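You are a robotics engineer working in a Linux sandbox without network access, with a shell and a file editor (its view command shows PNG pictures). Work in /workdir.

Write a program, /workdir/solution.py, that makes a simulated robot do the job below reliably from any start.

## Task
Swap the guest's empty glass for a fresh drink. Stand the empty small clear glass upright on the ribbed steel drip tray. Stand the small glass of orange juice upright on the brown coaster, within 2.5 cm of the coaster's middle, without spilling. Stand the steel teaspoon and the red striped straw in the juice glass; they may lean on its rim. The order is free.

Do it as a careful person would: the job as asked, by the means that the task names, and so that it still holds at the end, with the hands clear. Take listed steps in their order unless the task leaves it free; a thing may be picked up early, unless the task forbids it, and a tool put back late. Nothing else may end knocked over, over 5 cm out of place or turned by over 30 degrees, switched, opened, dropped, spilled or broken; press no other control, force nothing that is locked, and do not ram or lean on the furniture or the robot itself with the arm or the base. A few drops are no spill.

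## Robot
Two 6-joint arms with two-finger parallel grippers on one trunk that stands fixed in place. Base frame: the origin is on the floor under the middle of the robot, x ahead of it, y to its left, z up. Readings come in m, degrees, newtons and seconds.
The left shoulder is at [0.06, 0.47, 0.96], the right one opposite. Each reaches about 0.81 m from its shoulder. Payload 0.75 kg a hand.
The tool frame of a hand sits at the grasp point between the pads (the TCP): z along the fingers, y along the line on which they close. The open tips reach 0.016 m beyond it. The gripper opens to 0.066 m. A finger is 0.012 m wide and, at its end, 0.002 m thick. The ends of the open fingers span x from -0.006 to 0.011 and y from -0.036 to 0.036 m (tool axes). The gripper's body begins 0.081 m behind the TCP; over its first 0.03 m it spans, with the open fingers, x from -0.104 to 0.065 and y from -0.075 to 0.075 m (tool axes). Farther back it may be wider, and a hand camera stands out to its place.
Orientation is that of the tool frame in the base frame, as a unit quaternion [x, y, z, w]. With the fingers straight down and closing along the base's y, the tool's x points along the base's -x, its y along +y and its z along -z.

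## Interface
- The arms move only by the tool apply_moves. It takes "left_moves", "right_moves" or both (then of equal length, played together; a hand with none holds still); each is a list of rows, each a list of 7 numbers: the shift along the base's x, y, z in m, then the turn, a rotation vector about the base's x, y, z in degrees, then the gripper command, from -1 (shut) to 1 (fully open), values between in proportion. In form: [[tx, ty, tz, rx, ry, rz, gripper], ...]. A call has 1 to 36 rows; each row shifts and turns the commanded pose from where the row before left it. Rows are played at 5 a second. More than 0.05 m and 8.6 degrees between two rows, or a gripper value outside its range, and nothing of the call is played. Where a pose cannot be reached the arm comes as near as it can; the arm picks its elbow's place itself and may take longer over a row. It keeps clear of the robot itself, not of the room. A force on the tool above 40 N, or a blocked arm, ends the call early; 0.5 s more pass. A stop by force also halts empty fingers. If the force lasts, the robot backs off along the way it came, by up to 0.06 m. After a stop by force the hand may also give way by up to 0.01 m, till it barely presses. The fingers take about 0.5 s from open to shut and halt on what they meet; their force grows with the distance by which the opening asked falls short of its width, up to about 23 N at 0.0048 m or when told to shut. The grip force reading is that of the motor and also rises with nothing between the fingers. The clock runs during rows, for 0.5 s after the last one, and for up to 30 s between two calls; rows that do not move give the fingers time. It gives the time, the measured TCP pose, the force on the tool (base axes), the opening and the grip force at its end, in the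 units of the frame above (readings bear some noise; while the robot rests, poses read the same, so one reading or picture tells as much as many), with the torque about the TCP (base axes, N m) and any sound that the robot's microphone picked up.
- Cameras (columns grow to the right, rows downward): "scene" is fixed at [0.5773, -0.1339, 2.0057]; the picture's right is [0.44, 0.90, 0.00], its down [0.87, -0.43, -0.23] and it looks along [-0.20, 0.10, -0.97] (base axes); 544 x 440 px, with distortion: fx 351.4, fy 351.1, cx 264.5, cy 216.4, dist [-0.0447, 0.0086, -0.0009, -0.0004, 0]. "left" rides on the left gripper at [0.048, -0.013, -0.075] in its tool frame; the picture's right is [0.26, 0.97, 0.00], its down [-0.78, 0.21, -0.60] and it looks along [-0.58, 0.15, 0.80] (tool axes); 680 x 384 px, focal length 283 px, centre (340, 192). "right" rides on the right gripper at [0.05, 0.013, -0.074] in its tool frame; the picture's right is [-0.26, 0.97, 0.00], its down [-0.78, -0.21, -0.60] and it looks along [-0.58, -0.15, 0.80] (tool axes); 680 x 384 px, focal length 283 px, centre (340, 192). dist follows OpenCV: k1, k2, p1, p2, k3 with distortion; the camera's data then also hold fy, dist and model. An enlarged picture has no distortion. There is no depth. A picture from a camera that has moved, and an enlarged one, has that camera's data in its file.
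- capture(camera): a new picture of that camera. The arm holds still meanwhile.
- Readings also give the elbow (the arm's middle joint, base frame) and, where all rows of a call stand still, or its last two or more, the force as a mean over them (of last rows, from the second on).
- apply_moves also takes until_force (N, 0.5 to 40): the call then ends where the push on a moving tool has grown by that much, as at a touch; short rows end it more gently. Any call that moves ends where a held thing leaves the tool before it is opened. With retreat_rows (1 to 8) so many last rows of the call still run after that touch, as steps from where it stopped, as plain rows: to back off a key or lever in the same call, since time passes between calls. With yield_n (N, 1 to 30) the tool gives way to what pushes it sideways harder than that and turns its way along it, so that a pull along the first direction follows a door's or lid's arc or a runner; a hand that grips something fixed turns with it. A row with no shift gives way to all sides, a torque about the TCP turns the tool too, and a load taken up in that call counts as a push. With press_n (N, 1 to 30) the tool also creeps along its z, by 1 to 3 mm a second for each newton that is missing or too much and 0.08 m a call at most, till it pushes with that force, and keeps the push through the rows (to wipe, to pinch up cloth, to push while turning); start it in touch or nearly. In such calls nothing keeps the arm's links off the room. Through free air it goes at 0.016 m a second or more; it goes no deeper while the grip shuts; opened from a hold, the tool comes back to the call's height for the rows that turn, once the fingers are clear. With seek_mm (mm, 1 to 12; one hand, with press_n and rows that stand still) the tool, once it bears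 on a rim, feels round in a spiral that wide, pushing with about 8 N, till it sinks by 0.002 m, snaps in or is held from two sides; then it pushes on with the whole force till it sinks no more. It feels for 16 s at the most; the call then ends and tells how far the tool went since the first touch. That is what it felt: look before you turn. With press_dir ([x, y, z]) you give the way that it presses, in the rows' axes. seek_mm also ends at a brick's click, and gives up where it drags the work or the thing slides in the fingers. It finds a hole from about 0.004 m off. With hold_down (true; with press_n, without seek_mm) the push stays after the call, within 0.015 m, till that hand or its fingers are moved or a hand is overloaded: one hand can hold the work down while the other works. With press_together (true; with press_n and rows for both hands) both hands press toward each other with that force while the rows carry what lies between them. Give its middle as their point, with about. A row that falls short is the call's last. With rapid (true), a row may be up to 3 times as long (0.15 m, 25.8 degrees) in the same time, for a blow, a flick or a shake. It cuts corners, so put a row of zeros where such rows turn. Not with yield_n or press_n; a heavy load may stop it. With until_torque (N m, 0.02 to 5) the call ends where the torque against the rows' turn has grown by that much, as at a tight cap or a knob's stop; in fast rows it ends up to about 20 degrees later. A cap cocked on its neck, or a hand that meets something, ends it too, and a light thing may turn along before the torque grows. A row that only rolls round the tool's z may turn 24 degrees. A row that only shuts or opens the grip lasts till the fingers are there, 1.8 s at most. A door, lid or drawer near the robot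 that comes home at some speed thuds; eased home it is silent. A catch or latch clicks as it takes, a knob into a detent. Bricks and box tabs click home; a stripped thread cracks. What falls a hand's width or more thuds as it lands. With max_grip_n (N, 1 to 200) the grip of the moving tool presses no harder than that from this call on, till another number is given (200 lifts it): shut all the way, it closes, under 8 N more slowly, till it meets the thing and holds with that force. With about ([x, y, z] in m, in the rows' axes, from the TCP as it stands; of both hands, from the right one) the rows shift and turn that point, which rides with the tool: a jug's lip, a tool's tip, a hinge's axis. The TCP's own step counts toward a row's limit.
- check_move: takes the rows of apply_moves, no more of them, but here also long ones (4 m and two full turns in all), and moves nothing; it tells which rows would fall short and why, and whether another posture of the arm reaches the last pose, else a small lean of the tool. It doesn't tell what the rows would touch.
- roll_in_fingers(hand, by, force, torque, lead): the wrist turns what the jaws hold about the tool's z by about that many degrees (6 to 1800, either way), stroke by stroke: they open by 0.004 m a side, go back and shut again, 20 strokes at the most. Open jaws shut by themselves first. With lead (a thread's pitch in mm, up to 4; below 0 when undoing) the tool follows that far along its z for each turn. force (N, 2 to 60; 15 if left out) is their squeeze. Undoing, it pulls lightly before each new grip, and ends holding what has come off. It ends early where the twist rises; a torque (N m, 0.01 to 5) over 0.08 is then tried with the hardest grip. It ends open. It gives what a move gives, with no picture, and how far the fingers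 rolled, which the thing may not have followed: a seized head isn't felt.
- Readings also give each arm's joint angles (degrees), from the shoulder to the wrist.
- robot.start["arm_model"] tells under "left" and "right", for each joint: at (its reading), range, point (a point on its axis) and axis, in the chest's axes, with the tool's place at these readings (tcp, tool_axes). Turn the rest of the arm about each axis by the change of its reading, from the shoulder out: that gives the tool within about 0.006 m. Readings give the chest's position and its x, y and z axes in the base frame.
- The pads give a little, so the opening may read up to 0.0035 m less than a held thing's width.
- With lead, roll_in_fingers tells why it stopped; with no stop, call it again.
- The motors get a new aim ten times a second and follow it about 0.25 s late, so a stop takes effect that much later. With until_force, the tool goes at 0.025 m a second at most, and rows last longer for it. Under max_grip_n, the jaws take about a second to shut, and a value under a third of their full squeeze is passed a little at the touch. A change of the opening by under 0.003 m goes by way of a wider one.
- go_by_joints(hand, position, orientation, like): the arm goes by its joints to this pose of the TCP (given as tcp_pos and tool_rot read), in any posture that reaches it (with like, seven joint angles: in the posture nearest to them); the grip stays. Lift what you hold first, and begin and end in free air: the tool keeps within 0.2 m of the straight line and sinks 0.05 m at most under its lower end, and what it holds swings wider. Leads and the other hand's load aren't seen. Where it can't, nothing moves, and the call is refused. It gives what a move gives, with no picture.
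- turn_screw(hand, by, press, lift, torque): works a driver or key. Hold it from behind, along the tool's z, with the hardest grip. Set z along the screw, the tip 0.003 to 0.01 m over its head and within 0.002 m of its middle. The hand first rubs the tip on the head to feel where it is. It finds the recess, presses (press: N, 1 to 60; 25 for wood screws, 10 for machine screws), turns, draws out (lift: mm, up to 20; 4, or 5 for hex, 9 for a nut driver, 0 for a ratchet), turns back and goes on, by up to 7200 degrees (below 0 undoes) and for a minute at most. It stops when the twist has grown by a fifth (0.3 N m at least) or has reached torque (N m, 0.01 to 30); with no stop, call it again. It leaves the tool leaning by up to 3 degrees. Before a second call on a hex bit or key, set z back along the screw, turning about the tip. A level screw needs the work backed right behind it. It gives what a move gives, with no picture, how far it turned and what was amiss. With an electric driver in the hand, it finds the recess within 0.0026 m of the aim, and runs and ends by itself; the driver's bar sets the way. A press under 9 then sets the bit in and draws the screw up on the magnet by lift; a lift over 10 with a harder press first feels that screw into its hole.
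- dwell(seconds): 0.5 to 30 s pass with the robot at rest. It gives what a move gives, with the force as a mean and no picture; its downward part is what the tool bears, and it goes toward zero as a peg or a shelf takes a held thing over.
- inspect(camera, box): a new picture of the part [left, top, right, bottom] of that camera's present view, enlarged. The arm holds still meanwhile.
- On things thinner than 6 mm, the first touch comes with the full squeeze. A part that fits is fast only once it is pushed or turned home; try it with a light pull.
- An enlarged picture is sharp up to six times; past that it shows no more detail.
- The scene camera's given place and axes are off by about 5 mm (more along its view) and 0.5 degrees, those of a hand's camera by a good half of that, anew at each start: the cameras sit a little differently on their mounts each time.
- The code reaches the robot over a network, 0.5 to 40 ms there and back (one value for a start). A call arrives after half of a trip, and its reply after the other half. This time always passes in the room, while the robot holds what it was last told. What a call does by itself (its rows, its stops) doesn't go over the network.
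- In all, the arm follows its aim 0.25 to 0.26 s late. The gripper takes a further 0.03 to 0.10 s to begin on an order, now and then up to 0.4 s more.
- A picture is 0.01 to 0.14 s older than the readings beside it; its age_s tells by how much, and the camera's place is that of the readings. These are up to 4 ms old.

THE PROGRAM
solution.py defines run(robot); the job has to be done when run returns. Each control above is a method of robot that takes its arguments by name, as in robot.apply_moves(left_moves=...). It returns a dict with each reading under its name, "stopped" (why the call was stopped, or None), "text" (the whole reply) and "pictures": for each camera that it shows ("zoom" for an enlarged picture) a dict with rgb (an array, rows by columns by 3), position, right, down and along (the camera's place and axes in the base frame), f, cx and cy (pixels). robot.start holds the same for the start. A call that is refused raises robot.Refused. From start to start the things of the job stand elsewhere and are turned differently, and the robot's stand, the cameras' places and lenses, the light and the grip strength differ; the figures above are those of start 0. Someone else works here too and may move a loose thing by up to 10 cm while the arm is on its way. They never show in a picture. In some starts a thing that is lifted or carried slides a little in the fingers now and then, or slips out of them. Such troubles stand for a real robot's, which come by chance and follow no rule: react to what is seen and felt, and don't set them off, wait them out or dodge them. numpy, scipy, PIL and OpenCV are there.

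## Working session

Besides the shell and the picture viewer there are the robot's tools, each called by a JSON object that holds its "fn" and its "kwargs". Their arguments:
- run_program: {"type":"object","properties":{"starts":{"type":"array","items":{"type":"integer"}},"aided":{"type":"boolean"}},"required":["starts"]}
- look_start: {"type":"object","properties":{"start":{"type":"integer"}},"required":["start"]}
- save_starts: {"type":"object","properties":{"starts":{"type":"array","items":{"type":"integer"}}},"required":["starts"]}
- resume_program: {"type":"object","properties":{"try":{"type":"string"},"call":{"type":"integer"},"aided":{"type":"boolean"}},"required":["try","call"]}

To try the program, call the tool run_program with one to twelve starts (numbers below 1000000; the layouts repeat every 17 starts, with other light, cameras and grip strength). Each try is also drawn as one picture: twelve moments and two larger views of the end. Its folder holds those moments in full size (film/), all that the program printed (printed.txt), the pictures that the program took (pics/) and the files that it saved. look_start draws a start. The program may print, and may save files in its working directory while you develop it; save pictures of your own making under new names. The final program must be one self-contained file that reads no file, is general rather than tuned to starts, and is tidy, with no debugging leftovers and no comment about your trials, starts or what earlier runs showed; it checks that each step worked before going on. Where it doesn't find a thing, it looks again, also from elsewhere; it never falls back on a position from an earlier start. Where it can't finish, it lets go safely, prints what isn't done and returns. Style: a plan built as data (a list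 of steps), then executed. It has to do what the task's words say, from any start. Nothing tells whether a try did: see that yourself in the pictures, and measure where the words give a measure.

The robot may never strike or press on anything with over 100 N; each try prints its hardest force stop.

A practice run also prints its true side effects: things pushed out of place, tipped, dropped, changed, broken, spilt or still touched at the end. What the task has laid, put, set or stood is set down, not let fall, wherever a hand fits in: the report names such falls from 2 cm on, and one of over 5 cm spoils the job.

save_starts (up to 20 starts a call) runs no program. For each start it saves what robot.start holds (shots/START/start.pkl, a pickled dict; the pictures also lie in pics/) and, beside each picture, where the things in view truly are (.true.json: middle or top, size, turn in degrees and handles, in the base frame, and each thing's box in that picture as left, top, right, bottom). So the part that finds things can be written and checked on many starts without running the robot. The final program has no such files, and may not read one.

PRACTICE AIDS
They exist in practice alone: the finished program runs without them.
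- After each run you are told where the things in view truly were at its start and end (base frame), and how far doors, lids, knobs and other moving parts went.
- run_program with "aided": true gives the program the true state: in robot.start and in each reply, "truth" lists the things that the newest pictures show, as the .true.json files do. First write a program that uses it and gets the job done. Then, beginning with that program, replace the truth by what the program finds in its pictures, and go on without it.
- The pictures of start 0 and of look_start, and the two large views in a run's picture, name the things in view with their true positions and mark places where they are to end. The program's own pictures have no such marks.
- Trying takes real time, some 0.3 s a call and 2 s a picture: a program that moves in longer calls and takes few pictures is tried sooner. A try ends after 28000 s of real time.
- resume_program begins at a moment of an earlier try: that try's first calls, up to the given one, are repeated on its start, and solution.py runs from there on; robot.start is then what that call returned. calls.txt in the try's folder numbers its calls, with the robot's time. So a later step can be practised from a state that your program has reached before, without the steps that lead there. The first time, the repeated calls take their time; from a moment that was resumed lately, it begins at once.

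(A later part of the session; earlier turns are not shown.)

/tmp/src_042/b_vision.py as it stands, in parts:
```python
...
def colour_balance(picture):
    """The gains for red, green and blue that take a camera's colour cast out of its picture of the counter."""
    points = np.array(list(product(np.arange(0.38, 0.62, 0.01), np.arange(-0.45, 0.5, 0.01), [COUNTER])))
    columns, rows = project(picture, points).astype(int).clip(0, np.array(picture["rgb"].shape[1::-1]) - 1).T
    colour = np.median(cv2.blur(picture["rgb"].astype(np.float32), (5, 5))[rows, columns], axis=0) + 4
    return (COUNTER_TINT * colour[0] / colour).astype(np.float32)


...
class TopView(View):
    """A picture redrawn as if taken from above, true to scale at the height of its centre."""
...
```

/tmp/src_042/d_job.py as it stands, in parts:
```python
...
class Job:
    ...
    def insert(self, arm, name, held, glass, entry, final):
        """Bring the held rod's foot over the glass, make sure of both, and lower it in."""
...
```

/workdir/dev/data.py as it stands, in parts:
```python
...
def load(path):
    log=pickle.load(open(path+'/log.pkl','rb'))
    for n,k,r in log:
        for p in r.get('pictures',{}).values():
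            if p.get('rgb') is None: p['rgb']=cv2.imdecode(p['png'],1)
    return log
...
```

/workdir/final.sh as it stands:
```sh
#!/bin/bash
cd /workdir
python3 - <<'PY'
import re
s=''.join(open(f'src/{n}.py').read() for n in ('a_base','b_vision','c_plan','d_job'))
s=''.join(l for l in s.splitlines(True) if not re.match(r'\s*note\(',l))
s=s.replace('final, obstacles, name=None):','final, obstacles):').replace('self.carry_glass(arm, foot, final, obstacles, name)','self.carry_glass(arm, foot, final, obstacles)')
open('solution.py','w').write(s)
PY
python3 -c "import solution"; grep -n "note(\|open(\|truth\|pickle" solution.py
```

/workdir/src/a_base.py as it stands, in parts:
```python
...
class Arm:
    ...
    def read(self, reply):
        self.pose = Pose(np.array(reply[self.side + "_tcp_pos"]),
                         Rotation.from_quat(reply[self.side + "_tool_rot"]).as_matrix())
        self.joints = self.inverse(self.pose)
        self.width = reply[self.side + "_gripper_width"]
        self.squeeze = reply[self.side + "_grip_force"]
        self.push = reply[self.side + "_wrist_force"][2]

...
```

```bash
cd /workdir; cat dev/replay.py; echo ------; cat dev/drop.py | head -60; echo -----; cat dev/puddle2.py; ls runs/042_start2017 runs/042_start2017/pics | head -40; cat src/b_vision.py | sed -n 1,140p
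```

```text
import pickle,sys
d,a,b,opt,dx=sys.argv[1],int(sys.argv[2]),int(sys.argv[3]),sys.argv[4],float(sys.argv[5])
L=pickle.load(open(f'/workdir/runs/{d}/log.pkl','rb'))
calls=[(i,{k:v for k,v in L[i][1].items() if k[0]!='_'}) for i in range(a+1,b+1) if L[i][0]=='apply_moves']
list(calls[1][1].values())[0][0][2]+=dx
open('/workdir/solution.py','w').write(f'''
import numpy as np
CALLS={calls!r}
def run(robot):
    o=[]
    for i,k in CALLS:
        s=list(k)[0].split('_')[0]
        r=robot.apply_moves(**k,**dict({opt}))
        p=np.array(r[s+'_tcp_pos'])
        t=min([t for t in r['truth'] if t['name']=='small glass' and 'centre' in t],key=lambda t:np.linalg.norm(np.array(t['centre'])-p))
        if i<{a}+7: o.append(f"w{{r[s+'_gripper_width']*1e3:.1f}} t{{t['tilt']}} f{{t['foot_top_z'][0]}}")
    print(' | '.join(o))
''')
------
def run(robot):
    global BITE
    job=Job(robot); job.clear_hands(); job.look()
    rng=np.random.default_rng(int(abs(robot.start['left_tcp_pos'][0])*1e4+robot.start['pictures']['scene']['f']*100))
    def T(name):
        t=_truth(_REC[0].last).get(name); return (np.array(t['centre']),t['tilt'],t['foot_top_z'][0]) if t else (np.zeros(3),-1,0)
    for name in ('juice','empty'):
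      home=job.things[name].pos.copy()
      for k in range(7 if name=='juice' else 3):
        BITE=rng.choice([0.009,0.018]); h=rng.choice([0.014,0.022,0.032]); dur=rng.choice([1,2])
        try:
            glass=job.need(name); obstacles=job.obstacles(name)
            other=job.things['empty' if name=='juice' else 'juice'].pos
            way=heading(angle_of(glass.pos-other)); way[0]=max(way[0],0)
            goal=glass.pos+0.04*way/np.linalg.norm(way) if apart(glass.pos,home)<0.025 else home
            move=plan_glass_move(job.arms,glass.pos,goal,obstacles,[]); arm=move.arm
            if move.cost==np.inf: break
            seen=job.line_up(arm,glass,lambda thing: lookout(arm,thing.pos,move.facing_from,move.tilt,obstacles))
            grasp=rim_pose(seen.pos,move.facing_from,move.side,move.tilt)
            arm.line(over_glass(grasp),speed=0.06,opening=GLASS_OPENING,rest=1)
            arm.line(grasp,speed=0.06); arm.settle(); c0=T(name); arm.grip(0.0); w=arm.width
            up=grasp.shifted(h*UP); arm.line(up,speed=0.04); arm.settle(); c1=T(name)
            d=at_height(goal-glass.pos,0); d=d/np.linalg.norm(d)*0.011
            g=2*(w+0.0063)/FULL_OPENING-1
            rows=[[*map(float,d),0,0,0,float(g) if 1<=i<1+dur else -1.0] for i in range(5)]
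            r=robot.apply_moves(**{arm.side+'_moves':rows}); arm.read(r); c2=T(name); w2=arm.width
            arm.command,arm.aim,arm.trend=arm.pose,arm.joints,np.zeros(6)
            st=r['stopped']
            try:
                if arm.holds() and not st: arm.set_down(arm.pose.shifted(-h*UP),above=h,below=0.02,opening=0.04)
                else: arm.grip(0.04)
                arm.line(arm.pose.backed(0.04),speed=0.06,free=False)
            except Trouble as e: print(e)
            job.clear_hands(); job.look(); c3=T(name)
            open('drop.txt','a').write(f"{name} bite {BITE*1e3:.0f} dur {dur} tilt {np.degrees(move.tilt):.0f} w {w*1e3:.1f} h {h*1e3:.0f} foot {(c1[2]-c0[2])*1e3:.0f} t{c1[1]} | after: w {w2*1e3:.1f} {'STOP' if st else 'go'} tilt {c2[1]} foot {(c2[2]-c0[2])*1e3:.0f} moved {apart(c2[0],c1[0])*1e3:.0f} | end tilt {c3[1]} z {c3[2]:.3f}\n")
            if c3[1]>30 or c3[2]<.88: break
        except Trouble as e:
            open('drop.txt','a').write(f"{name} trouble {e}\n"); job.clear_hands(); job.look()
-----
import sys,glob,json,cv2,numpy as np
tiles=[]
for run in sys.argv[1:]:
  for d in sorted(glob.glob(f'/workdir/runs/{run}_start*')):
    fs=sorted(glob.glob(d+'/film/*.png')); im=cv2.imread(fs[-1])
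    def orange(p):
        b,g,r=np.moveaxis(cv2.blur(cv2.imread(p).astype(np.float32),(7,7)),2,0)
        y,x=np.unravel_index(cv2.blur((r-2.5*b).clip(0),(9,9)).argmax(),r.shape); return np.array([x,y])
    c=(orange(fs[1])+orange(fs[-1]))/2; s=im.shape[1]/544
    t=cv2.resize(cv2.getRectSubPix(im,(int(170*s),int(150*s)),tuple(map(float,c))),(340,300),interpolation=cv2.INTER_CUBIC); t=((t/255.)**.65*255).astype(np.uint8)
    cv2.putText(t,d.split('/')[-1].replace('_start',' '),(4,14),0,.45,(0,255,0),1); tiles.append(t)
while len(tiles)%4: tiles.append(tiles[0]*0)
cv2.imwrite(f'/workdir/pics/puddle.png',np.vstack([np.hstack(tiles[i:i+4]) for i in range(0,len(tiles),4)]))
runs/042_start2017:
calls.txt
film
film.png
pics
printed.txt
solution.py

runs/042_start2017/pics:
000_left.json
000_left.png
000_right.json
000_right.png
000_scene.json
000_scene.png
004_zoom.json
004_zoom.png
005_zoom.json
005_zoom.png
006_zoom.json
006_zoom.png
007_zoom.json
007_zoom.png
008_zoom.json
008_zoom.png
009_zoom.json
009_zoom.png
010_zoom.json
010_zoom.png
011_zoom.json
011_zoom.png
012_zoom.json
012_zoom.png
013_zoom.json
013_zoom.png
014_zoom.json
014_zoom.png
015_zoom.json
015_zoom.png
016_zoom.json


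# ---------------------------------------------------------------- seeing

UNSEEN_FIT = 0.2
COUNTER_TINT = np.array([1.0, 0.79, 1.16])


def project(picture, points):
    rays = points - picture["position"]
    depth = np.maximum(rays @ picture["along"], 0.004)
    return np.stack([picture["cx"] + picture["f"] * (rays @ picture["right"]) / depth,
                     picture["cy"] + picture["f"] * (rays @ picture["down"]) / depth], axis=-1)


def ramp(value, low, high):
    return np.clip((value - low) / (high - low), 0, 1)


def geometric_mean(scores):
    return np.prod(scores, axis=0) ** (1 / len(scores))


def span(reach, step):
    return step * np.arange(-round(reach / step), round(reach / step) + 1)


def unhidden(picture, hidden):
    """1 for the pixels that lie outside the outlines of all these sets of points, else 0."""
    clear = np.ones(picture["rgb"].shape[:2], np.float32)
    for corners in hidden:
        cv2.fillConvexPoly(clear, cv2.convexHull(project(picture, corners).astype(np.int32)), 0)
    return clear


def colour_balance(picture):
    """The gains for red, green and blue that take a camera's colour cast out of its picture of the counter."""
    points = np.array(list(product(np.arange(0.38, 0.62, 0.01), np.arange(-0.45, 0.5, 0.01), [COUNTER])))
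    columns, rows = project(picture, points).astype(int).clip(0, np.array(picture["rgb"].shape[1::-1]) - 1).T
    colour = np.median(cv2.blur(picture["rgb"].astype(np.float32), (5, 5))[rows, columns], axis=0) + 4
    return (COUNTER_TINT * colour[0] / colour).astype(np.float32)


class View:
    """Layers that tell how well each cell of a picture fits a colour, or hold the doubled angle of an edge in it.

    Edges that run along the ribs' direction, if one is given, are levelled out.
    """

    def __init__(self, rgb, seen, cell, ribs=None):
        self.cell, self.seen = cell, cv2.erode(seen, np.ones((5, 5)), borderValue=0)
        self.rgb = self.blur(rgb.astype(np.float32), 0.0004)
        self.layers = {name: layer * self.seen for name, layer in {**self.colours(), **self.edges(ribs)}.items()}

    def blur(self, layer, width):
        return cv2.GaussianBlur(layer, (0, 0), width / self.cell)

    def colours(self):
        r, g, b = np.moveaxis(self.rgb, 2, 0) + 4
        green, blue = g / r, b / r
        glare = 0.2 * ramp(r, 245, 258)
        orange = ramp(blue - glare, 0.32, 0.18) * ramp(green, 0.33, 0.42) * ramp(r, 25, 45)
        cork = ramp(blue, 0.2, 0.35) * ramp(blue, 0.95, 0.8) * ramp(green, 0.9, 0.82) * ramp(green, 0.45, 0.55)
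        spot = cv2.getStructuringElement(cv2.MORPH_ELLIPSE, (2 * round(0.004 / self.cell) + 1,) * 2)
        red_spots = cv2.morphologyEx(np.log((r + 8) / (g + 8)), cv2.MORPH_TOPHAT, spot)
        stripes = np.minimum(1, 3 * self.blur(ramp(red_spots, 0.12, 0.3), 0.0015))
        bands = red_spots / (cv2.dilate(red_spots, spot) + 0.05)
        return {"orange": orange, "cork": cork, "stripes": stripes, "bands": bands}

    def slopes(self, layer):
        return np.array([cv2.Scharr(layer, -1, *order, scale=0.001 / 32 / self.cell) for order in ((0, 1), (1, 0))])

    def slopes_on_ribs(self, layer, ribs):
        """The slopes that the ribs do not explain, taken from the ribs' flat tops rather than their jagged edges."""
        plain = np.median([cv2.warpAffine(layer, np.array([[1, 0, y], [0, 1, x]]), layer.shape[:2],
                                          borderMode=cv2.BORDER_REPLICATE)
                           for x, y, _ in np.outer(span(0.009, 0.003), heading(ribs)) / self.cell], axis=0)
        return self.slopes(layer - plain) / (0.55 + 55 * self.blur((self.slopes(plain) ** 2).sum(axis=0), 0.0005))

    def edges(self, ribs):
        bright = np.log(self.rgb + 15)
        dx, dy = self.slopes(bright) if ribs is None else self.slopes_on_ribs(bright, ribs)
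        along, across, power = (self.blur(part.sum(axis=2), 0.0008)
                                for part in (dx * dx - dy * dy, 2 * dx * dy, dx * dx + dy * dy))
        noise = 1.5 * np.median(power[self.seen > 0]) if self.seen.any() else 0.0
        around = 0.5 * (power + self.blur(power, 0.003)) + noise
        glitter = self.blur(np.sqrt(power), 0.0015)
        return {"edge": (along + 1j * across) / (around + 0.001), "glitter": glitter / (glitter + 0.15)}

    def compare(self, earlier):
        """Add a layer for what has changed since an earlier view of the same place."""
        change = np.log((self.rgb + 15) / (earlier.rgb + 15))
        change = abs(change - np.median(change[self.seen > 0], axis=0)).max(axis=2)
        self.layers["new"] = self.seen * ramp(self.blur(change, 0.001), 0.08, 0.2)


class TopView(View):
    """A picture redrawn as if taken from above, true to scale at the height of its centre."""

    def __init__(self, picture, centre, half, cell, hidden=(), ribs=None):
        self.eye, self.centre, self.middle = np.array(picture["position"]), centre, int(half / cell)
        x, y = np.mgrid[-self.middle:self.middle + 1, -self.middle:self.middle + 1] * cell
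        pixels = project(picture, centre + np.dstack([x, y, 0 * x])).astype(np.float32)
        super().__init__(cv2.remap(picture["rgb"], pixels, None, cv2.INTER_LINEAR, borderMode=cv2.BORDER_REPLICATE),
                         cv2.remap(unhidden(picture, hidden), pixels, None, cv2.INTER_NEAREST), cell, ribs)

    def spread(self, heights):
        """How much larger things at these heights are drawn."""
        return (self.eye[2] - self.centre[2]) / np.maximum(self.eye[2] - heights, 0.01)

    def flatten(self, points):
        return self.eye + (points - self.eye) * self.spread(points[..., 2:])

    def match(self, part, pose, shifts):
        """How well a part of a shape fits at the pose, shifted by each pair of the shifts along x and y."""
        points, weights, layer = pose.to_base(part.points), part.weights, self.layers[part.layer]
        if part.tangents is not None:
            ways = self.flatten(pose.to_base(part.points + 0.01 * part.tangents)) - self.flatten(points)
            weights = -weights * np.exp(-2j * np.arctan2(ways[:, 1], ways[:, 0]))
        cells = (self.flatten(points) - self.centre)[:, :2, None] + self.spread(points[:, 2, None, None]) * shifts
        cells = np.clip(np.rint(cells / self.cell).astype(np.int32) + self.middle, 0, 2 * self.middle)
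        cells = cells[:, 0, :, None] * len(layer) + cells[:, 1, None, :]
        found = np.tensordot(weights.astype(layer.dtype), layer.take(cells), 1).real
        wanted = part.weights.clip(0).astype(np.float32)
        unseen = wanted.sum() - np.tensordot(wanted, self.seen.take(cells), 1)
        return np.maximum((found + UNSEEN_FIT * unseen) / wanted.sum(), 0.01)

    def fit(self, thing, shape, shifts, yaws):
        """The thing shifted and turned to where its shape fits best."""
        best = replace(thing, score=0.0)
        for yaw in thing.yaw + yaws:
            scores = geometric_mean([self.match(part, Pose(thing.pos, about_z(yaw)), shifts) for part in shape])
            row, column = np.unravel_index(scores.argmax(), scores.shape)
            if scores[row, column] > best.score:
                best = replace(thing, pos=thing.pos + [shifts[row], shifts[column], 0], yaw=wrap(yaw),
                               score=float(scores[row, column]))
        return best

    def locate(self, thing, shape, reach):
        """The thing where its shape fits best, within so much of its place and turned any way."""
```

```bash
cd /workdir; cat > dev/replay2.py <<'EOF'
import pickle,sys
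opt=sys.argv[1]
L=pickle.load(open('/workdir/runs/043_start2017/log.pkl','rb'))
calls=[{k:v for k,v in L[i][1].items() if k[0]!='_'} for i in (81,82,83,84,85)]
open('/workdir/solution.py','w').write(f'''
import numpy as np
CALLS={calls!r}
def show(r):
    p=np.array(r['left_tcp_pos'])
    t=min([t for t in r['truth'] if t['name']=='small glass' and 'centre' in t],key=lambda t:np.linalg.norm(np.array(t['centre'])-p))
    print(f"{{r['time']:.1f}} z{{p[2]:.3f}} w{{r['left_gripper_width']*1e3:.1f}} g{{r['left_grip_force']}} t{{t['tilt']}} f{{t['foot_top_z'][0]}}",r.get('stopped'))
def run(robot):
    show(robot.start)
    for k in CALLS:
        r=robot.apply_moves(**k,**dict({opt})); show(r)
        if r['stopped']: break
''')
EOF
python3 dev/replay2.py ""
```

```text
(no output)
```

{"fn": "resume_program", "kwargs": {"try": "042_start2017", "call": 79, "aided": true}}

```text
start 2017: the program ran to its end; ended at 115 s after 5 calls; force stops 0; side effects: small glass is still touched; picture: runs/044_start2017/film.png
truly, at the start (base frame, m): small glass middle [0.46, 0.249, 0.949], turned -90.0 degrees; steel drip tray middle [0.607, 0.442, 0.905], turned -154.0 degrees; small glass middle [0.588, 0.089, 0.943], turned -5.0 degrees; coaster middle [0.46, 0.249, 0.903], turned -90.0 degrees; teaspoon middle [0.539, -0.075, 0.907], turned -105.0 degrees; small glass top [0.588, 0.089, 0.908], turned -5.0 degrees; paper straw middle [0.534, -0.227, 0.903], turned 5.0 degrees
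truly, at the end (base frame, m): small glass middle [0.606, 0.436, 0.954], turned -42.0 degrees; steel drip tray middle [0.607, 0.442, 0.905], turned -154.0 degrees; small glass middle [0.491, 0.214, 0.955], turned 1.0 degrees; coaster middle [0.46, 0.249, 0.903], turned -90.0 degrees; teaspoon middle [0.539, -0.075, 0.907], turned -105.0 degrees; small glass top [0.488, 0.214, 0.92], turned 1.0 degrees; paper straw middle [0.534, -0.227, 0.903], turned 5.0 degrees
108.1 z0.971 w7.0 g25.5 t5 f0.899 None
109.0 z0.971 w7.0 g25.2 t5 f0.899 None
110.5 z0.991 w6.9 g24.6 t5 f0.918 None
111.8 z1.005 w6.9 g25.4 t6 f0.933 None
113.6 z1.011 w2.4 g30.8 t4 f0.913 None
114.9 z1.007 w2.3 g31.0 t4 f0.909 None
```

```bash
cd /workdir; cat > dev/replay2.py <<'EOF'
import pickle,sys
opt=sys.argv[1]; dz=float(sys.argv[2])
L=pickle.load(open('/workdir/runs/043_start2017/log.pkl','rb'))
calls=[{k:v for k,v in L[i][1].items() if k[0]!='_'} for i in (81,82,83,84,85)]
for r in calls[1]['left_moves']: r[2]+=dz/len(calls[1]['left_moves'])
open('/workdir/solution.py','w').write(f'''
import numpy as np, cv2
CALLS={calls!r}
def show(r):
    p=np.array(r['left_tcp_pos'])
    t=min([t for t in r['truth'] if t['name']=='small glass' and 'centre' in t],key=lambda t:np.linalg.norm(np.array(t['centre'])-p))
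    return f"w{{r['left_gripper_width']*1e3:.1f}} t{{t['tilt']}} f{{t['foot_top_z'][0]}}"+(' STOP' if r.get('stopped') else '')
def run(robot):
    o=[]
    for k in CALLS:
        r=robot.apply_moves(**k,**dict({opt})); o.append(show(r))
        if r['stopped']: break
    print(' | '.join(o))
    robot.apply_moves(left_moves=[[0,0,0,0,0,0,-1]]*3)
    p=robot.capture(camera='scene')['pictures']['scene']
    d=np.array([0.55,0.15,0.9])-p['position']; z=d@p['along']; u,v=p['cx']+p['f']*(d@p['right'])/z,p['cy']+p['f']*(d@p['down'])/z
    q=robot.inspect(camera='scene',box=[int(u-45),int(v-40),int(u+45),int(v+40)])['pictures']['zoom']
    cv2.imwrite('path.png',q['rgb'][...,::-1])
''')
EOF
python3 dev/replay2.py "" 0.003
```

```text
(no output)
```

{"fn": "resume_program", "kwargs": {"try": "042_start2017", "call": 79, "aided": true}}

```text
start 2017: the program ran to its end; ended at 116 s after 8 calls; force stops 0; side effects: small glass is still touched; picture: runs/045_start2017/film.png
truly, at the start (base frame, m): small glass middle [0.46, 0.249, 0.949], turned -90.0 degrees; steel drip tray middle [0.607, 0.442, 0.905], turned -154.0 degrees; small glass middle [0.588, 0.089, 0.943], turned -5.0 degrees; coaster middle [0.46, 0.249, 0.903], turned -90.0 degrees; teaspoon middle [0.539, -0.075, 0.907], turned -105.0 degrees; small glass top [0.588, 0.089, 0.908], turned -5.0 degrees; paper straw middle [0.534, -0.227, 0.903], turned 5.0 degrees
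truly, at the end (base frame, m): small glass middle [0.606, 0.436, 0.954], turned -42.0 degrees; steel drip tray middle [0.607, 0.442, 0.905], turned -154.0 degrees; small glass middle [0.485, 0.221, 0.985], turned -16.0 degrees; coaster middle [0.46, 0.249, 0.903], turned -90.0 degrees; teaspoon middle [0.539, -0.075, 0.907], turned -105.0 degrees; paper straw middle [0.534, -0.227, 0.903], turned 5.0 degrees
w7.0 t5 f0.899 | w7.0 t5 f0.922 | w6.9 t5 f0.935 | w6.9 t5 f0.941 | w6.9 t5 f0.939
```

```bash
cd /workdir; python3 dev/replay2.py "" -0.003
```

```text
(no output)
```

{"fn": "resume_program", "kwargs": {"try": "042_start2017", "call": 79, "aided": true}}

```text
start 2017: the program ran to its end; ended at 116 s after 8 calls; force stops 0; side effects: small glass is still touched; picture: runs/046_start2017/film.png
truly, at the start (base frame, m): small glass middle [0.46, 0.249, 0.949], turned -90.0 degrees; steel drip tray middle [0.607, 0.442, 0.905], turned -154.0 degrees; small glass middle [0.588, 0.089, 0.943], turned -5.0 degrees; coaster middle [0.46, 0.249, 0.903], turned -90.0 degrees; teaspoon middle [0.539, -0.075, 0.907], turned -105.0 degrees; small glass top [0.588, 0.089, 0.908], turned -5.0 degrees; paper straw middle [0.534, -0.227, 0.903], turned 5.0 degrees
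truly, at the end (base frame, m): small glass middle [0.606, 0.436, 0.954], turned -42.0 degrees; steel drip tray middle [0.607, 0.442, 0.905], turned -154.0 degrees; small glass middle [0.485, 0.221, 0.979], turned -16.0 degrees; coaster middle [0.46, 0.249, 0.903], turned -90.0 degrees; teaspoon middle [0.539, -0.075, 0.907], turned -105.0 degrees; paper straw middle [0.534, -0.227, 0.903], turned 5.0 degrees
w7.0 t5 f0.899 | w6.9 t5 f0.915 | w6.9 t6 f0.929 | w6.9 t6 f0.935 | w6.9 t6 f0.933
```

```bash
cd /workdir; python3 dev/replay2.py "max_grip_n=40" 0.0
```

```text
(no output)
```

{"fn": "resume_program", "kwargs": {"try": "042_start2017", "call": 79, "aided": true}}

```text
start 2017: the program ran to its end; ended at 116 s after 8 calls; force stops 0; side effects: small glass is still touched; picture: runs/047_start2017/film.png
truly, at the start (base frame, m): small glass middle [0.46, 0.249, 0.949], turned -90.0 degrees; steel drip tray middle [0.607, 0.442, 0.905], turned -154.0 degrees; small glass middle [0.588, 0.089, 0.943], turned -5.0 degrees; coaster middle [0.46, 0.249, 0.903], turned -90.0 degrees; teaspoon middle [0.539, -0.075, 0.907], turned -105.0 degrees; small glass top [0.588, 0.089, 0.908], turned -5.0 degrees; paper straw middle [0.534, -0.227, 0.903], turned 5.0 degrees
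truly, at the end (base frame, m): small glass middle [0.606, 0.436, 0.954], turned -42.0 degrees; steel drip tray middle [0.607, 0.442, 0.905], turned -154.0 degrees; small glass middle [0.484, 0.221, 0.982], turned -16.0 degrees; coaster middle [0.46, 0.249, 0.903], turned -90.0 degrees; teaspoon middle [0.539, -0.075, 0.907], turned -105.0 degrees; paper straw middle [0.534, -0.227, 0.903], turned 5.0 degrees
w7.0 t5 f0.899 | w7.0 t5 f0.918 | w6.9 t5 f0.932 | w6.9 t6 f0.938 | w6.9 t5 f0.935
```

```bash
cd /workdir; python3 dev/replay2.py "" -0.016
```

```text
(no output)
```

{"fn": "resume_program", "kwargs": {"try": "042_start2017", "call": 79, "aided": true}}

```text
start 2017: the program ran to its end; ended at 116 s after 8 calls; force stops 0; side effects: small glass is still touched; picture: runs/048_start2017/film.png
truly, at the start (base frame, m): small glass middle [0.46, 0.249, 0.949], turned -90.0 degrees; steel drip tray middle [0.607, 0.442, 0.905], turned -154.0 degrees; small glass middle [0.588, 0.089, 0.943], turned -5.0 degrees; coaster middle [0.46, 0.249, 0.903], turned -90.0 degrees; teaspoon middle [0.539, -0.075, 0.907], turned -105.0 degrees; small glass top [0.588, 0.089, 0.908], turned -5.0 degrees; paper straw middle [0.534, -0.227, 0.903], turned 5.0 degrees
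truly, at the end (base frame, m): small glass middle [0.606, 0.436, 0.954], turned -42.0 degrees; steel drip tray middle [0.607, 0.442, 0.905], turned -154.0 degrees; small glass middle [0.484, 0.221, 0.966], turned -16.0 degrees; coaster middle [0.46, 0.249, 0.903], turned -90.0 degrees; teaspoon middle [0.539, -0.075, 0.907], turned -105.0 degrees; paper straw middle [0.534, -0.227, 0.903], turned 5.0 degrees
w7.0 t5 f0.899 | w6.9 t5 f0.908 | w6.9 t5 f0.916 | w6.9 t5 f0.922 | w6.9 t6 f0.92
```

```bash
cd /workdir; ./final.sh; cmp solution.py /tmp/solution_042.py && echo restored; sed -n 140,380p src/b_vision.py
```

```text
restored
        """The thing where its shape fits best, within so much of its place and turned any way."""
        turning = np.pi if thing.standing else SYMMETRY.get(thing.name, 0.0) / 2
        rough = self.fit(thing, shape, span(reach, 0.002 if reach < 0.1 else 0.003), span(turning, rad(4)))
        return self.fit(rough, shape, span(0.004, 0.001), span(min(turning, rad(3)), rad(1)))


class NearView(View):
    """A hand's picture as it is, of a thing so near that its shape changes with every shift.

    A guess is six numbers: a shift along the thing's own axes, a tilt of the view about the TCP, and the thing's yaw.
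    """

    def __init__(self, picture, centre, tcp, hidden):
        self.picture, self.tcp = picture, tcp
        super().__init__(picture["rgb"], unhidden(picture, hidden),
                         np.linalg.norm(centre - picture["position"]) / picture["f"])

    def match(self, part, pose, guesses):
        """How well a part of a shape fits at the pose, changed by each of the guesses."""
        tilts, yaws = (turn(guesses[:, 3:] * axes).transpose(0, 2, 1) for axes in ([1, 1, 0], [0, 0, 1]))

        def pixels(points):
            placed = pose.to_base((points + guesses[:, None, :3]) @ yaws)
            return project(self.picture, (placed - self.tcp) @ tilts + self.tcp)

        places, weights = pixels(part.points), part.weights
        if part.tangents is not None:
            ways = (pixels(part.points + 0.002 * part.tangents) - places) @ [1j, 1]
            weights = -weights * ways.conj() / ways
        columns, rows = np.rint(places).astype(int).clip(0, np.array(self.seen.shape[::-1]) - 1).T
        wanted = part.weights.clip(0)
        found = weights * self.layers[part.layer][rows, columns].T
        found = found.real.sum(axis=1) if part.wave is None else abs(found @ part.wave)
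        return np.maximum((found + UNSEEN_FIT * wanted @ (1 - self.seen[rows, columns])) / wanted.sum(), 0.01)

    def locate(self, thing, shape, spread):
        """The thing where its shape fits best: many guesses, of which the better ones are varied less and less."""
        dice, steps = np.random.default_rng(0), 0.2 * np.minimum(spread, [0.006] * 3 + [1] * 3)
        guesses = spread * dice.standard_normal((10000, 6))
        for keep in (400, 300, 200, 150, 100, 80, 60, 50, 40, 30, 30, 1):
            scores = geometric_mean([self.match(part, thing.pose, guesses) for part in shape])
            best = np.argsort(-scores * (1 - 0.01 * ((guesses / spread) ** 2).sum(axis=1)))[:keep]
            kept = guesses[best]
            one, other = dice.choice(kept, (2, 4, keep))
            guesses = np.vstack([kept, *(kept + (one - other) * dice.random((4, keep, 1))),
                                 *(kept + steps * dice.standard_normal((5, keep, 6)) ** 3)])
        shift, tilt, yaw = kept[0, :3], (*kept[0, 3:5], 0.0), thing.yaw + kept[0, 5]
        return replace(thing, pos=thing.pos + about_z(yaw) @ shift, yaw=yaw, tilt=tilt, score=float(scores[best[0]]))


@dataclass
class Part:
    """Points of a shape at which a layer is to be found, or (weight below 0) not to be.

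    With tangents, edges are to run that way. With a wave, the layer is to rise and fall with it, in any phase.
    """
    layer: str
    points: np.ndarray
    weights: np.ndarray
    tangents: np.ndarray = None
    wave: np.ndarray = None


def patch(layer, inside, outside):
    weights = np.r_[np.full(len(inside), 1 / len(inside)), np.full(len(outside), -0.7 / len(outside))]
    return Part(layer, np.vstack([inside, outside]), weights)


def outline(layer, curves, weights=None):
    counts = [len(curve) for curve in curves]
    return Part(layer, np.vstack(curves), np.repeat(weights or [1.0] * len(curves), counts),
                np.vstack([np.gradient(curve, axis=0) for curve in curves]))


def mirrored(curve):
    return [curve, curve * [1, -1, 1]]


def spoon_shape():
    x = np.linspace(-0.064, 0.018, 15)
    side = np.c_[x, np.interp(x, [-0.04, 0.018], [0.004, 0.002]),
                 np.interp(x, [-0.064, -0.045, 0.0], [0.002, 0.004, 0.012])]
    end = circle(np.array([-0.0655, 0.0, 0.002]), 0.004, 12)[4:9]
    beyond = np.linspace([-0.075, 0.004, 0.002], [-0.085, 0.004, 0.002], 3)
    middle, radii = np.array([0.0475, 0.0, 0.008]), np.array([0.0222, 0.014, 0.0])
    normals = circle(0 * UP, 1.0, 28)[np.r_[-13:14]] * radii
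    bowl = normals * radii / np.linalg.norm(normals, axis=1, keepdims=True)
    hollow = np.vstack([circle(0 * UP, 0.55, 10), circle(0 * UP, 0.2, 4)]) * radii
    around = circle(0 * UP, 1.0, 16)[np.r_[-6:7]] * (radii + 0.008)
    handle = [*mirrored(side[3:]), *mirrored(side[:3]), end, *mirrored(beyond)]
    return [outline("edge", handle, [1, 1, 2, 2, 2, -2, -2]),
            outline("edge", [middle + bowl]), patch("glitter", middle + hollow, middle + around)]


def upside_down(shape):
    return [replace(part, points=0.016 * UP + part.points * [1, 1, -1],
                    tangents=None if part.tangents is None else part.tangents * [1, 1, -1]) for part in shape]


def straw_shape():
    axis = np.linspace([-0.096, 0, 0.003], [0.096, 0, 0.003], 33)
    beyond = np.linspace([0.102, 0, 0.003], [0.116, 0, 0.003], 6)
    return [patch("stripes", axis, np.vstack([beyond, beyond * [-1, 1, 1], *mirrored(axis[::3] + [0, 0.01, 0])]))]


def straw_from_near():
    """The straw's evenly spaced bands, which tell how far off it is and how it slopes, and where its sides end."""
    turns = (np.arange(4 * STRAW_BANDS) + 0.5) / 4
    back = np.outer(turns / STRAW_BANDS - 0.5, [LENGTH["straw"], 0, 0]) + 0.006 * UP
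    sides = [side * [end, 1, 1] for first, last in ((0.08, 0.098), (0.101, 0.119)) for end in (1, -1)
             for side in mirrored(np.linspace([first, 0.003, 0.003], [last, 0.003, 0.003], 7))]
    return [Part("bands", back, np.ones(len(turns)), wave=np.pi * np.exp(2j * np.pi * turns)),
            outline("edge", sides, [1] * 4 + [-0.7] * 4)]


def tray_shape():
    (a, b), z = TRAY_SIZE / 2, TRAY_HEIGHT
    ribs = [np.linspace([x, 0.014 - b, z], [x, b - 0.014, z], 4) for x in np.linspace(0.008 - a, a - 0.008, 15)]
    return [outline("edge", ribs), outline("edge", mirrored(np.linspace([-a, b - 0.003, z], [a, b - 0.003, z], 12)))]


def coaster_shape():
    top = COASTER_HEIGHT * UP
    return [patch("cork", circle(top, COASTER_RADIUS - 0.005, 32), circle(top, COASTER_RADIUS + 0.005, 32)),
            outline("edge", [circle(top, COASTER_RADIUS, 48)])]


def juice_shape():
    top = JUICE_LEVEL * UP
    inside = np.vstack([circle(top, 0.9 * JUICE_RADIUS, 20), circle(top, 0.55 * JUICE_RADIUS, 8)])
    return [patch("orange", inside, circle(top, JUICE_RADIUS + 0.005, 20)),
            outline("edge", [circle(top, JUICE_RADIUS, 40)])]


def glass_shape(sight, foot_weight):
    """The rim, the foot, and the flanks as they stand out to an eye that lies so far from the foot."""
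    above_apex = sight[2] * np.tan(WALL_SLOPE) + FOOT_RADIUS
    aside = np.arccos(min(1.0, above_apex / np.hypot(sight[0], sight[1])))
    flanks = [np.linspace(FOOT_RADIUS * way, RIM_RADIUS * way + GLASS_HEIGHT * UP, 2 + int(10 * aside))
              for way in (heading(angle_of(sight) + aside), heading(angle_of(sight) - aside))]
    return [outline("edge", [circle(GLASS_HEIGHT * UP, RIM_RADIUS - 0.0005, 56), *flanks,
                             circle(0.004 * UP, FOOT_RADIUS - 0.001, 20)], [1, 1, 1, foot_weight])]


def juice_from_aside(sight):
    """The juice's surface, of which only the far edge stands out against something that is not orange."""
    far = circle(0 * UP, 1.0, 32)[np.r_[-8:9]] @ about_z(angle_of(-sight)).T
    top = JUICE_LEVEL * UP
    return [patch("orange", np.vstack([top + (JUICE_RADIUS - 0.003) * far, circle(top, 0.55 * JUICE_RADIUS, 8)]),
                  top + (JUICE_RADIUS + 0.004) * far)]


def leaning_shape(name, foot):
    """What a rod adds to the picture of the juice: from where it comes out, all along it, and up to its top."""
    length = LENGTH[name]
    lower, shaft, top, beyond = (leaning_axis(*stretch, 10, foot) for stretch in (
        (0.048, 0.07), (0.07, length), (length - 0.03, length), (length + 0.02, length + 0.05)))
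    aside = np.array([0, 0.012, 0])
    return [patch("new", lower, np.vstack(mirrored(lower + aside))),
            patch("new", shaft, np.vstack(mirrored(shaft + aside))),
            patch("new", top, np.vstack([*mirrored(top + aside), beyond]))]


SHAPES = {"juice": juice_shape, "coaster": coaster_shape, "tray": tray_shape,
          "spoon": spoon_shape, "straw": straw_shape}
SYMMETRY = {"spoon": rad(360), "straw": rad(180), "tray": rad(180)}
LEVEL = {"tray": TRAY_HEIGHT, "coaster": COASTER_HEIGHT, "juice": JUICE_LEVEL, "empty": GLASS_HEIGHT, **AXIS_HEIGHT}
EXTENT = {"tray": 0.13, "coaster": 0.06, "juice": 0.06, "empty": 0.07, "straw": 0.12, "spoon": 0.09}
LEAST_SCORE = {"tray": 0.55, "coaster": 0.55, "juice": 0.45, "empty": 0.35, "straw": 0.6, "spoon": 0.44}
LEAST_EMPTY_ON = {"coaster": 0.24, "tray": 0.21}
LEAST_BY_HAND = {"juice": 0.42, "empty": 0.42, "straw": 0.55, "spoon": 0.48}
LEAST_LEANING = 0.62


class Eyes:
    """Takes enlarged pictures, and finds things in them."""

    def __init__(self, robot, arms):
        self.robot = robot
        self.first_pose = {arm.side: arm.pose for arm in arms}
        self.balance = colour_balance(robot.start["pictures"]["scene"])

    def enlarge(self, camera, points):
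        """A picture of the part of the camera's view that would have shown the points at the start."""
        whole = self.robot.start["pictures"][camera]
        size = np.array(whole["rgb"].shape[1::-1])
        pixels = project(whole, points).clip(0, size)
        low, high = pixels.min(axis=0), pixels.max(axis=0)
        half = size / 2 * max(((high - low) / size).max(), 1 / 8)
        middle = np.clip((low + high) / 2, half, size - half)
        box = [round(value) for value in np.r_[middle - half, middle + half]]
        return self.robot.inspect(camera=camera, box=box)["pictures"]["zoom"]

    def scene(self, centre, radius):
        picture = self.enlarge("scene", circle(centre, radius, 12))
        return {**picture, "rgb": picture["rgb"] * self.balance}

    def hand(self, arm, points):
        return self.enlarge(arm.side, self.first_pose[arm.side].to_base(arm.pose.to_tool(points)))

    @staticmethod
    def behind(arm, body=False):
        """The corners of the boxes that the fingers fill, or the whole hand."""
        low, high = hand_boxes(arm.width)[:, 0 if body else 4:]
        return [arm.pose.to_base(np.array(list(product(*zip(a, b))))) for a, b in zip(low, high)]

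    @staticmethod
    def spot(picture, thing, reach, hidden=(), ribs=None):
        """The thing's best place within reach of where it is supposed, turned any way."""
        view = TopView(picture, thing.pos + LEVEL[thing.name] * UP, reach + EXTENT[thing.name],
                       0.0007 if reach < 0.1 else 0.001, hidden, ribs)
        shape = SHAPES[thing.name]() if thing.name in SHAPES else glass_shape(view.eye - thing.pos, 2)
        return view.locate(thing, shape, reach)

    def glass_from_above(self, glass):
        return self.scene(glass.pos + GLASS_HEIGHT * UP, 0.13)

    def leaning(self, name, glass, before):
        """The rod as it leans in the glass, told from a picture taken before it was put in; or None."""
        view, earlier = (TopView(picture, glass.pos + JUICE_LEVEL * UP, 0.17, 0.0008)
                         for picture in (self.glass_from_above(glass), before))
        view.compare(earlier)
        fits = (view.locate(Thing(name, glass.pos, standing=True), leaning_shape(name, foot), 0.008)
                for foot in (-0.022, -0.011, 0.0, 0.011))
        return next((replace(rod, pos=glass.pos) for rod in fits if rod.score > LEAST_LEANING), None)

    def by_hand(self, arm, thing, reach, height=0.005, coaster=None):
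        """The thing as this hand's camera sees it, about so far from its supposed place and height.

        coaster is the way from the thing to a coaster under it, whose edge must not be taken for a rim.
        """
        picture = self.hand(arm, np.vstack([circle(point, 0.028, 8) for point in thing.points()]))
        sight = picture["position"] - thing.pos
        shapes = {"empty": [glass_shape(sight, 1)], "juice": [glass_shape(sight, 1) + juice_from_aside(sight)],
                  "spoon": [spoon_shape(), upside_down(spoon_shape())],
                  "straw": [straw_shape() + straw_from_near()]}[thing.name]
        if coaster is not None:
            shapes[0].append(outline("edge", [circle(at_height(coaster, 0.0), COASTER_RADIUS, 48)]))
        spread = np.array([reach / 2, reach / 2, height, *rad([3, 3, 5 if thing.name in LENGTH else 0.1])])
        view = NearView(picture, thing.pos + LEVEL[thing.name] * UP, arm.pose.pos, self.behind(arm))
        return max((view.locate(thing, shape, spread) for shape in shapes), key=lambda seen: seen.score)
```

```bash
cd /workdir; cat runs/042_start2017/pics/004_zoom.json; echo; ls runs/042_start2017/pics/*.png | wc -l;  ls runs/042_start2017/pics/*.png | xargs -n1 basename | tr '\n' ' '; echo; grep -l . runs/0{25,42}_start*/printed.txt | xargs grep -c . | tr '\n' ' '
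```

```text
{"position": [0.6518, 0.3854, 1.9222], "right": [-0.8083, 0.5888, 0.0], "down": [0.5507, 0.7559, -0.3541], "along": [-0.2085, -0.2862, -0.9352], "f": 1658.8, "cx": 743.9, "cy": 777.3, "age_s": 0.024}
90
000_left.png 000_right.png 000_scene.png 004_zoom.png 005_zoom.png 006_zoom.png 007_zoom.png 008_zoom.png 009_zoom.png 010_zoom.png 011_zoom.png 012_zoom.png 013_zoom.png 014_zoom.png 015_zoom.png 016_zoom.png 018_zoom.png 019_zoom.png 020_zoom.png 021_zoom.png 022_zoom.png 023_zoom.png 025_zoom.png 028_zoom.png 074_zoom.png 075_zoom.png 076_zoom.png 077_zoom.png 078_zoom.png 079_zoom.png 082_zoom.png 120_zoom.png 121_zoom.png 122_zoom.png 123_zoom.png 124_zoom.png 125_zoom.png 128_zoom.png 138_zoom.png 145_zoom.png 146_zoom.png 147_zoom.png 148_zoom.png 149_zoom.png 150_zoom.png 151_zoom.png 152_zoom.png 153_zoom.png 154_zoom.png 155_zoom.png 156_zoom.png 157_zoom.png 158_zoom.png 159_zoom.png 160_zoom.png 161_zoom.png 162_zoom.png 164_zoom.png 166_zoom.png 169_zoom.png 184_zoom.png 192_zoom.png 199_zoom.png 200_zoom.png 201_zoom.png 202_zoom.png 203_zoom.png 204_zoom.png 208_zoom.png 218_zoom.png 232_zoom.png 249_zoom.png 250_zoom.png 251_zoom.png 252_zoom.png 253_zoom.png 254_zoom.png 255_zoom.png 257_zoom.png 259_zoom.png 262_zoom.png 264_zoom.png 274_zoom.png 281_zoom.png 287_zoom.png 288_zoom.png 289_zoom.png 290_zoom.png 291_zoom.png 292_zoom.png 
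runs/025_start2000/printed.txt:1 runs/025_start2001/printed.txt:1 runs/025_start2002/printed.txt:1 runs/025_start2003/printed.txt:2 runs/025_start2004/printed.txt:1 runs/025_start2005/printed.txt:1 runs/025_start2006/printed.txt:2 runs/025_start2007/printed.txt:2 runs/025_start2008/printed.txt:1 runs/025_start2009/printed.txt:1 runs/025_start2010/printed.txt:1 runs/025_start2011/printed.txt:2 runs/042_start2012/printed.txt:1 runs/042_start2013/printed.txt:1 runs/042_start2014/printed.txt:1 runs/042_start2015/printed.txt:2 runs/042_start2016/printed.txt:1 runs/042_start2017/printed.txt:2 runs/042_start2018/printed.txt:1 runs/042_start2019/printed.txt:2 runs/042_start2020/printed.txt:1 runs/042_start2021/printed.txt:2 runs/042_start2022/printed.txt:1 runs/042_start2023/printed.txt:1 
```

```bash
cd /workdir; cat > dev/stain.py <<'EOF'
import sys,glob,json,cv2,numpy as np
sys.path.insert(0,'/workdir')
import importlib.util
src=''.join(open(f'/workdir/src/{n}.py').read() for n in ('a_base','b_vision','c_plan','d_job'))
import types; S=types.ModuleType('S'); sys.modules['S']=S; exec(src,S.__dict__)
def load(p):
    j=json.load(open(p[:-4]+'.json')); j={k:(np.array(v) if isinstance(v,list) else v) for k,v in j.items()}
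    j['rgb']=cv2.imread(p)[...,::-1].copy()
    if 'f' not in j: j['f']=j['fx']
    return j
def tilesets(d):
    fs=sorted(glob.glob(d+'/pics/*_zoom.png')); js=[json.load(open(f[:-4]+'.json')) for f in fs]
    key=[(j['f'],j['cx'],j['cy']) for j in js]
    starts=[i for i in range(len(fs)-11) if key[i:i+12]==key[:12]]
    bal=S.colour_balance(load(d+'/pics/000_scene.png'))
    def ld(i):
        out=[]
        for f in fs[i:i+12]:
            p=load(f); p['rgb']=p['rgb']*bal; out.append(p)
        return out
    return starts,ld,fs
def mosaic(tiles,fn):
    a=[fn(p,c) for c,p in zip(S.TILES,tiles)]
    return np.vstack([np.hstack(a[:6]),np.hstack(a[6:])])
if __name__=='__main__':
    rows=[]
    for d in sys.argv[1:]:
        d='/workdir/runs/'+d; st,ld,fs=tilesets(d); print(d,st)
        if len(st)<2: continue
        a,b=(mosaic(ld(i),lambda p,c:S.TopView(p,c,.1,.001).rgb) for i in (st[0],st[-1]))
        ch=np.log((b+15)/(a+15)); warm=ch[...,0]-ch[...,2]
        rows+= [b[...,::-1].clip(0,255), np.dstack([(128+warm*300).clip(0,255)]*3)]
    cv2.imwrite('/workdir/pics/stain.png',np.vstack(rows).astype(np.uint8))
EOF
python3 dev/stain.py 042_start2017 025_start2009 042_start2013
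```

```text
/workdir/runs/042_start2017 [0, 41]
/workdir/runs/025_start2009 [0]
/workdir/runs/042_start2013 [0]
```

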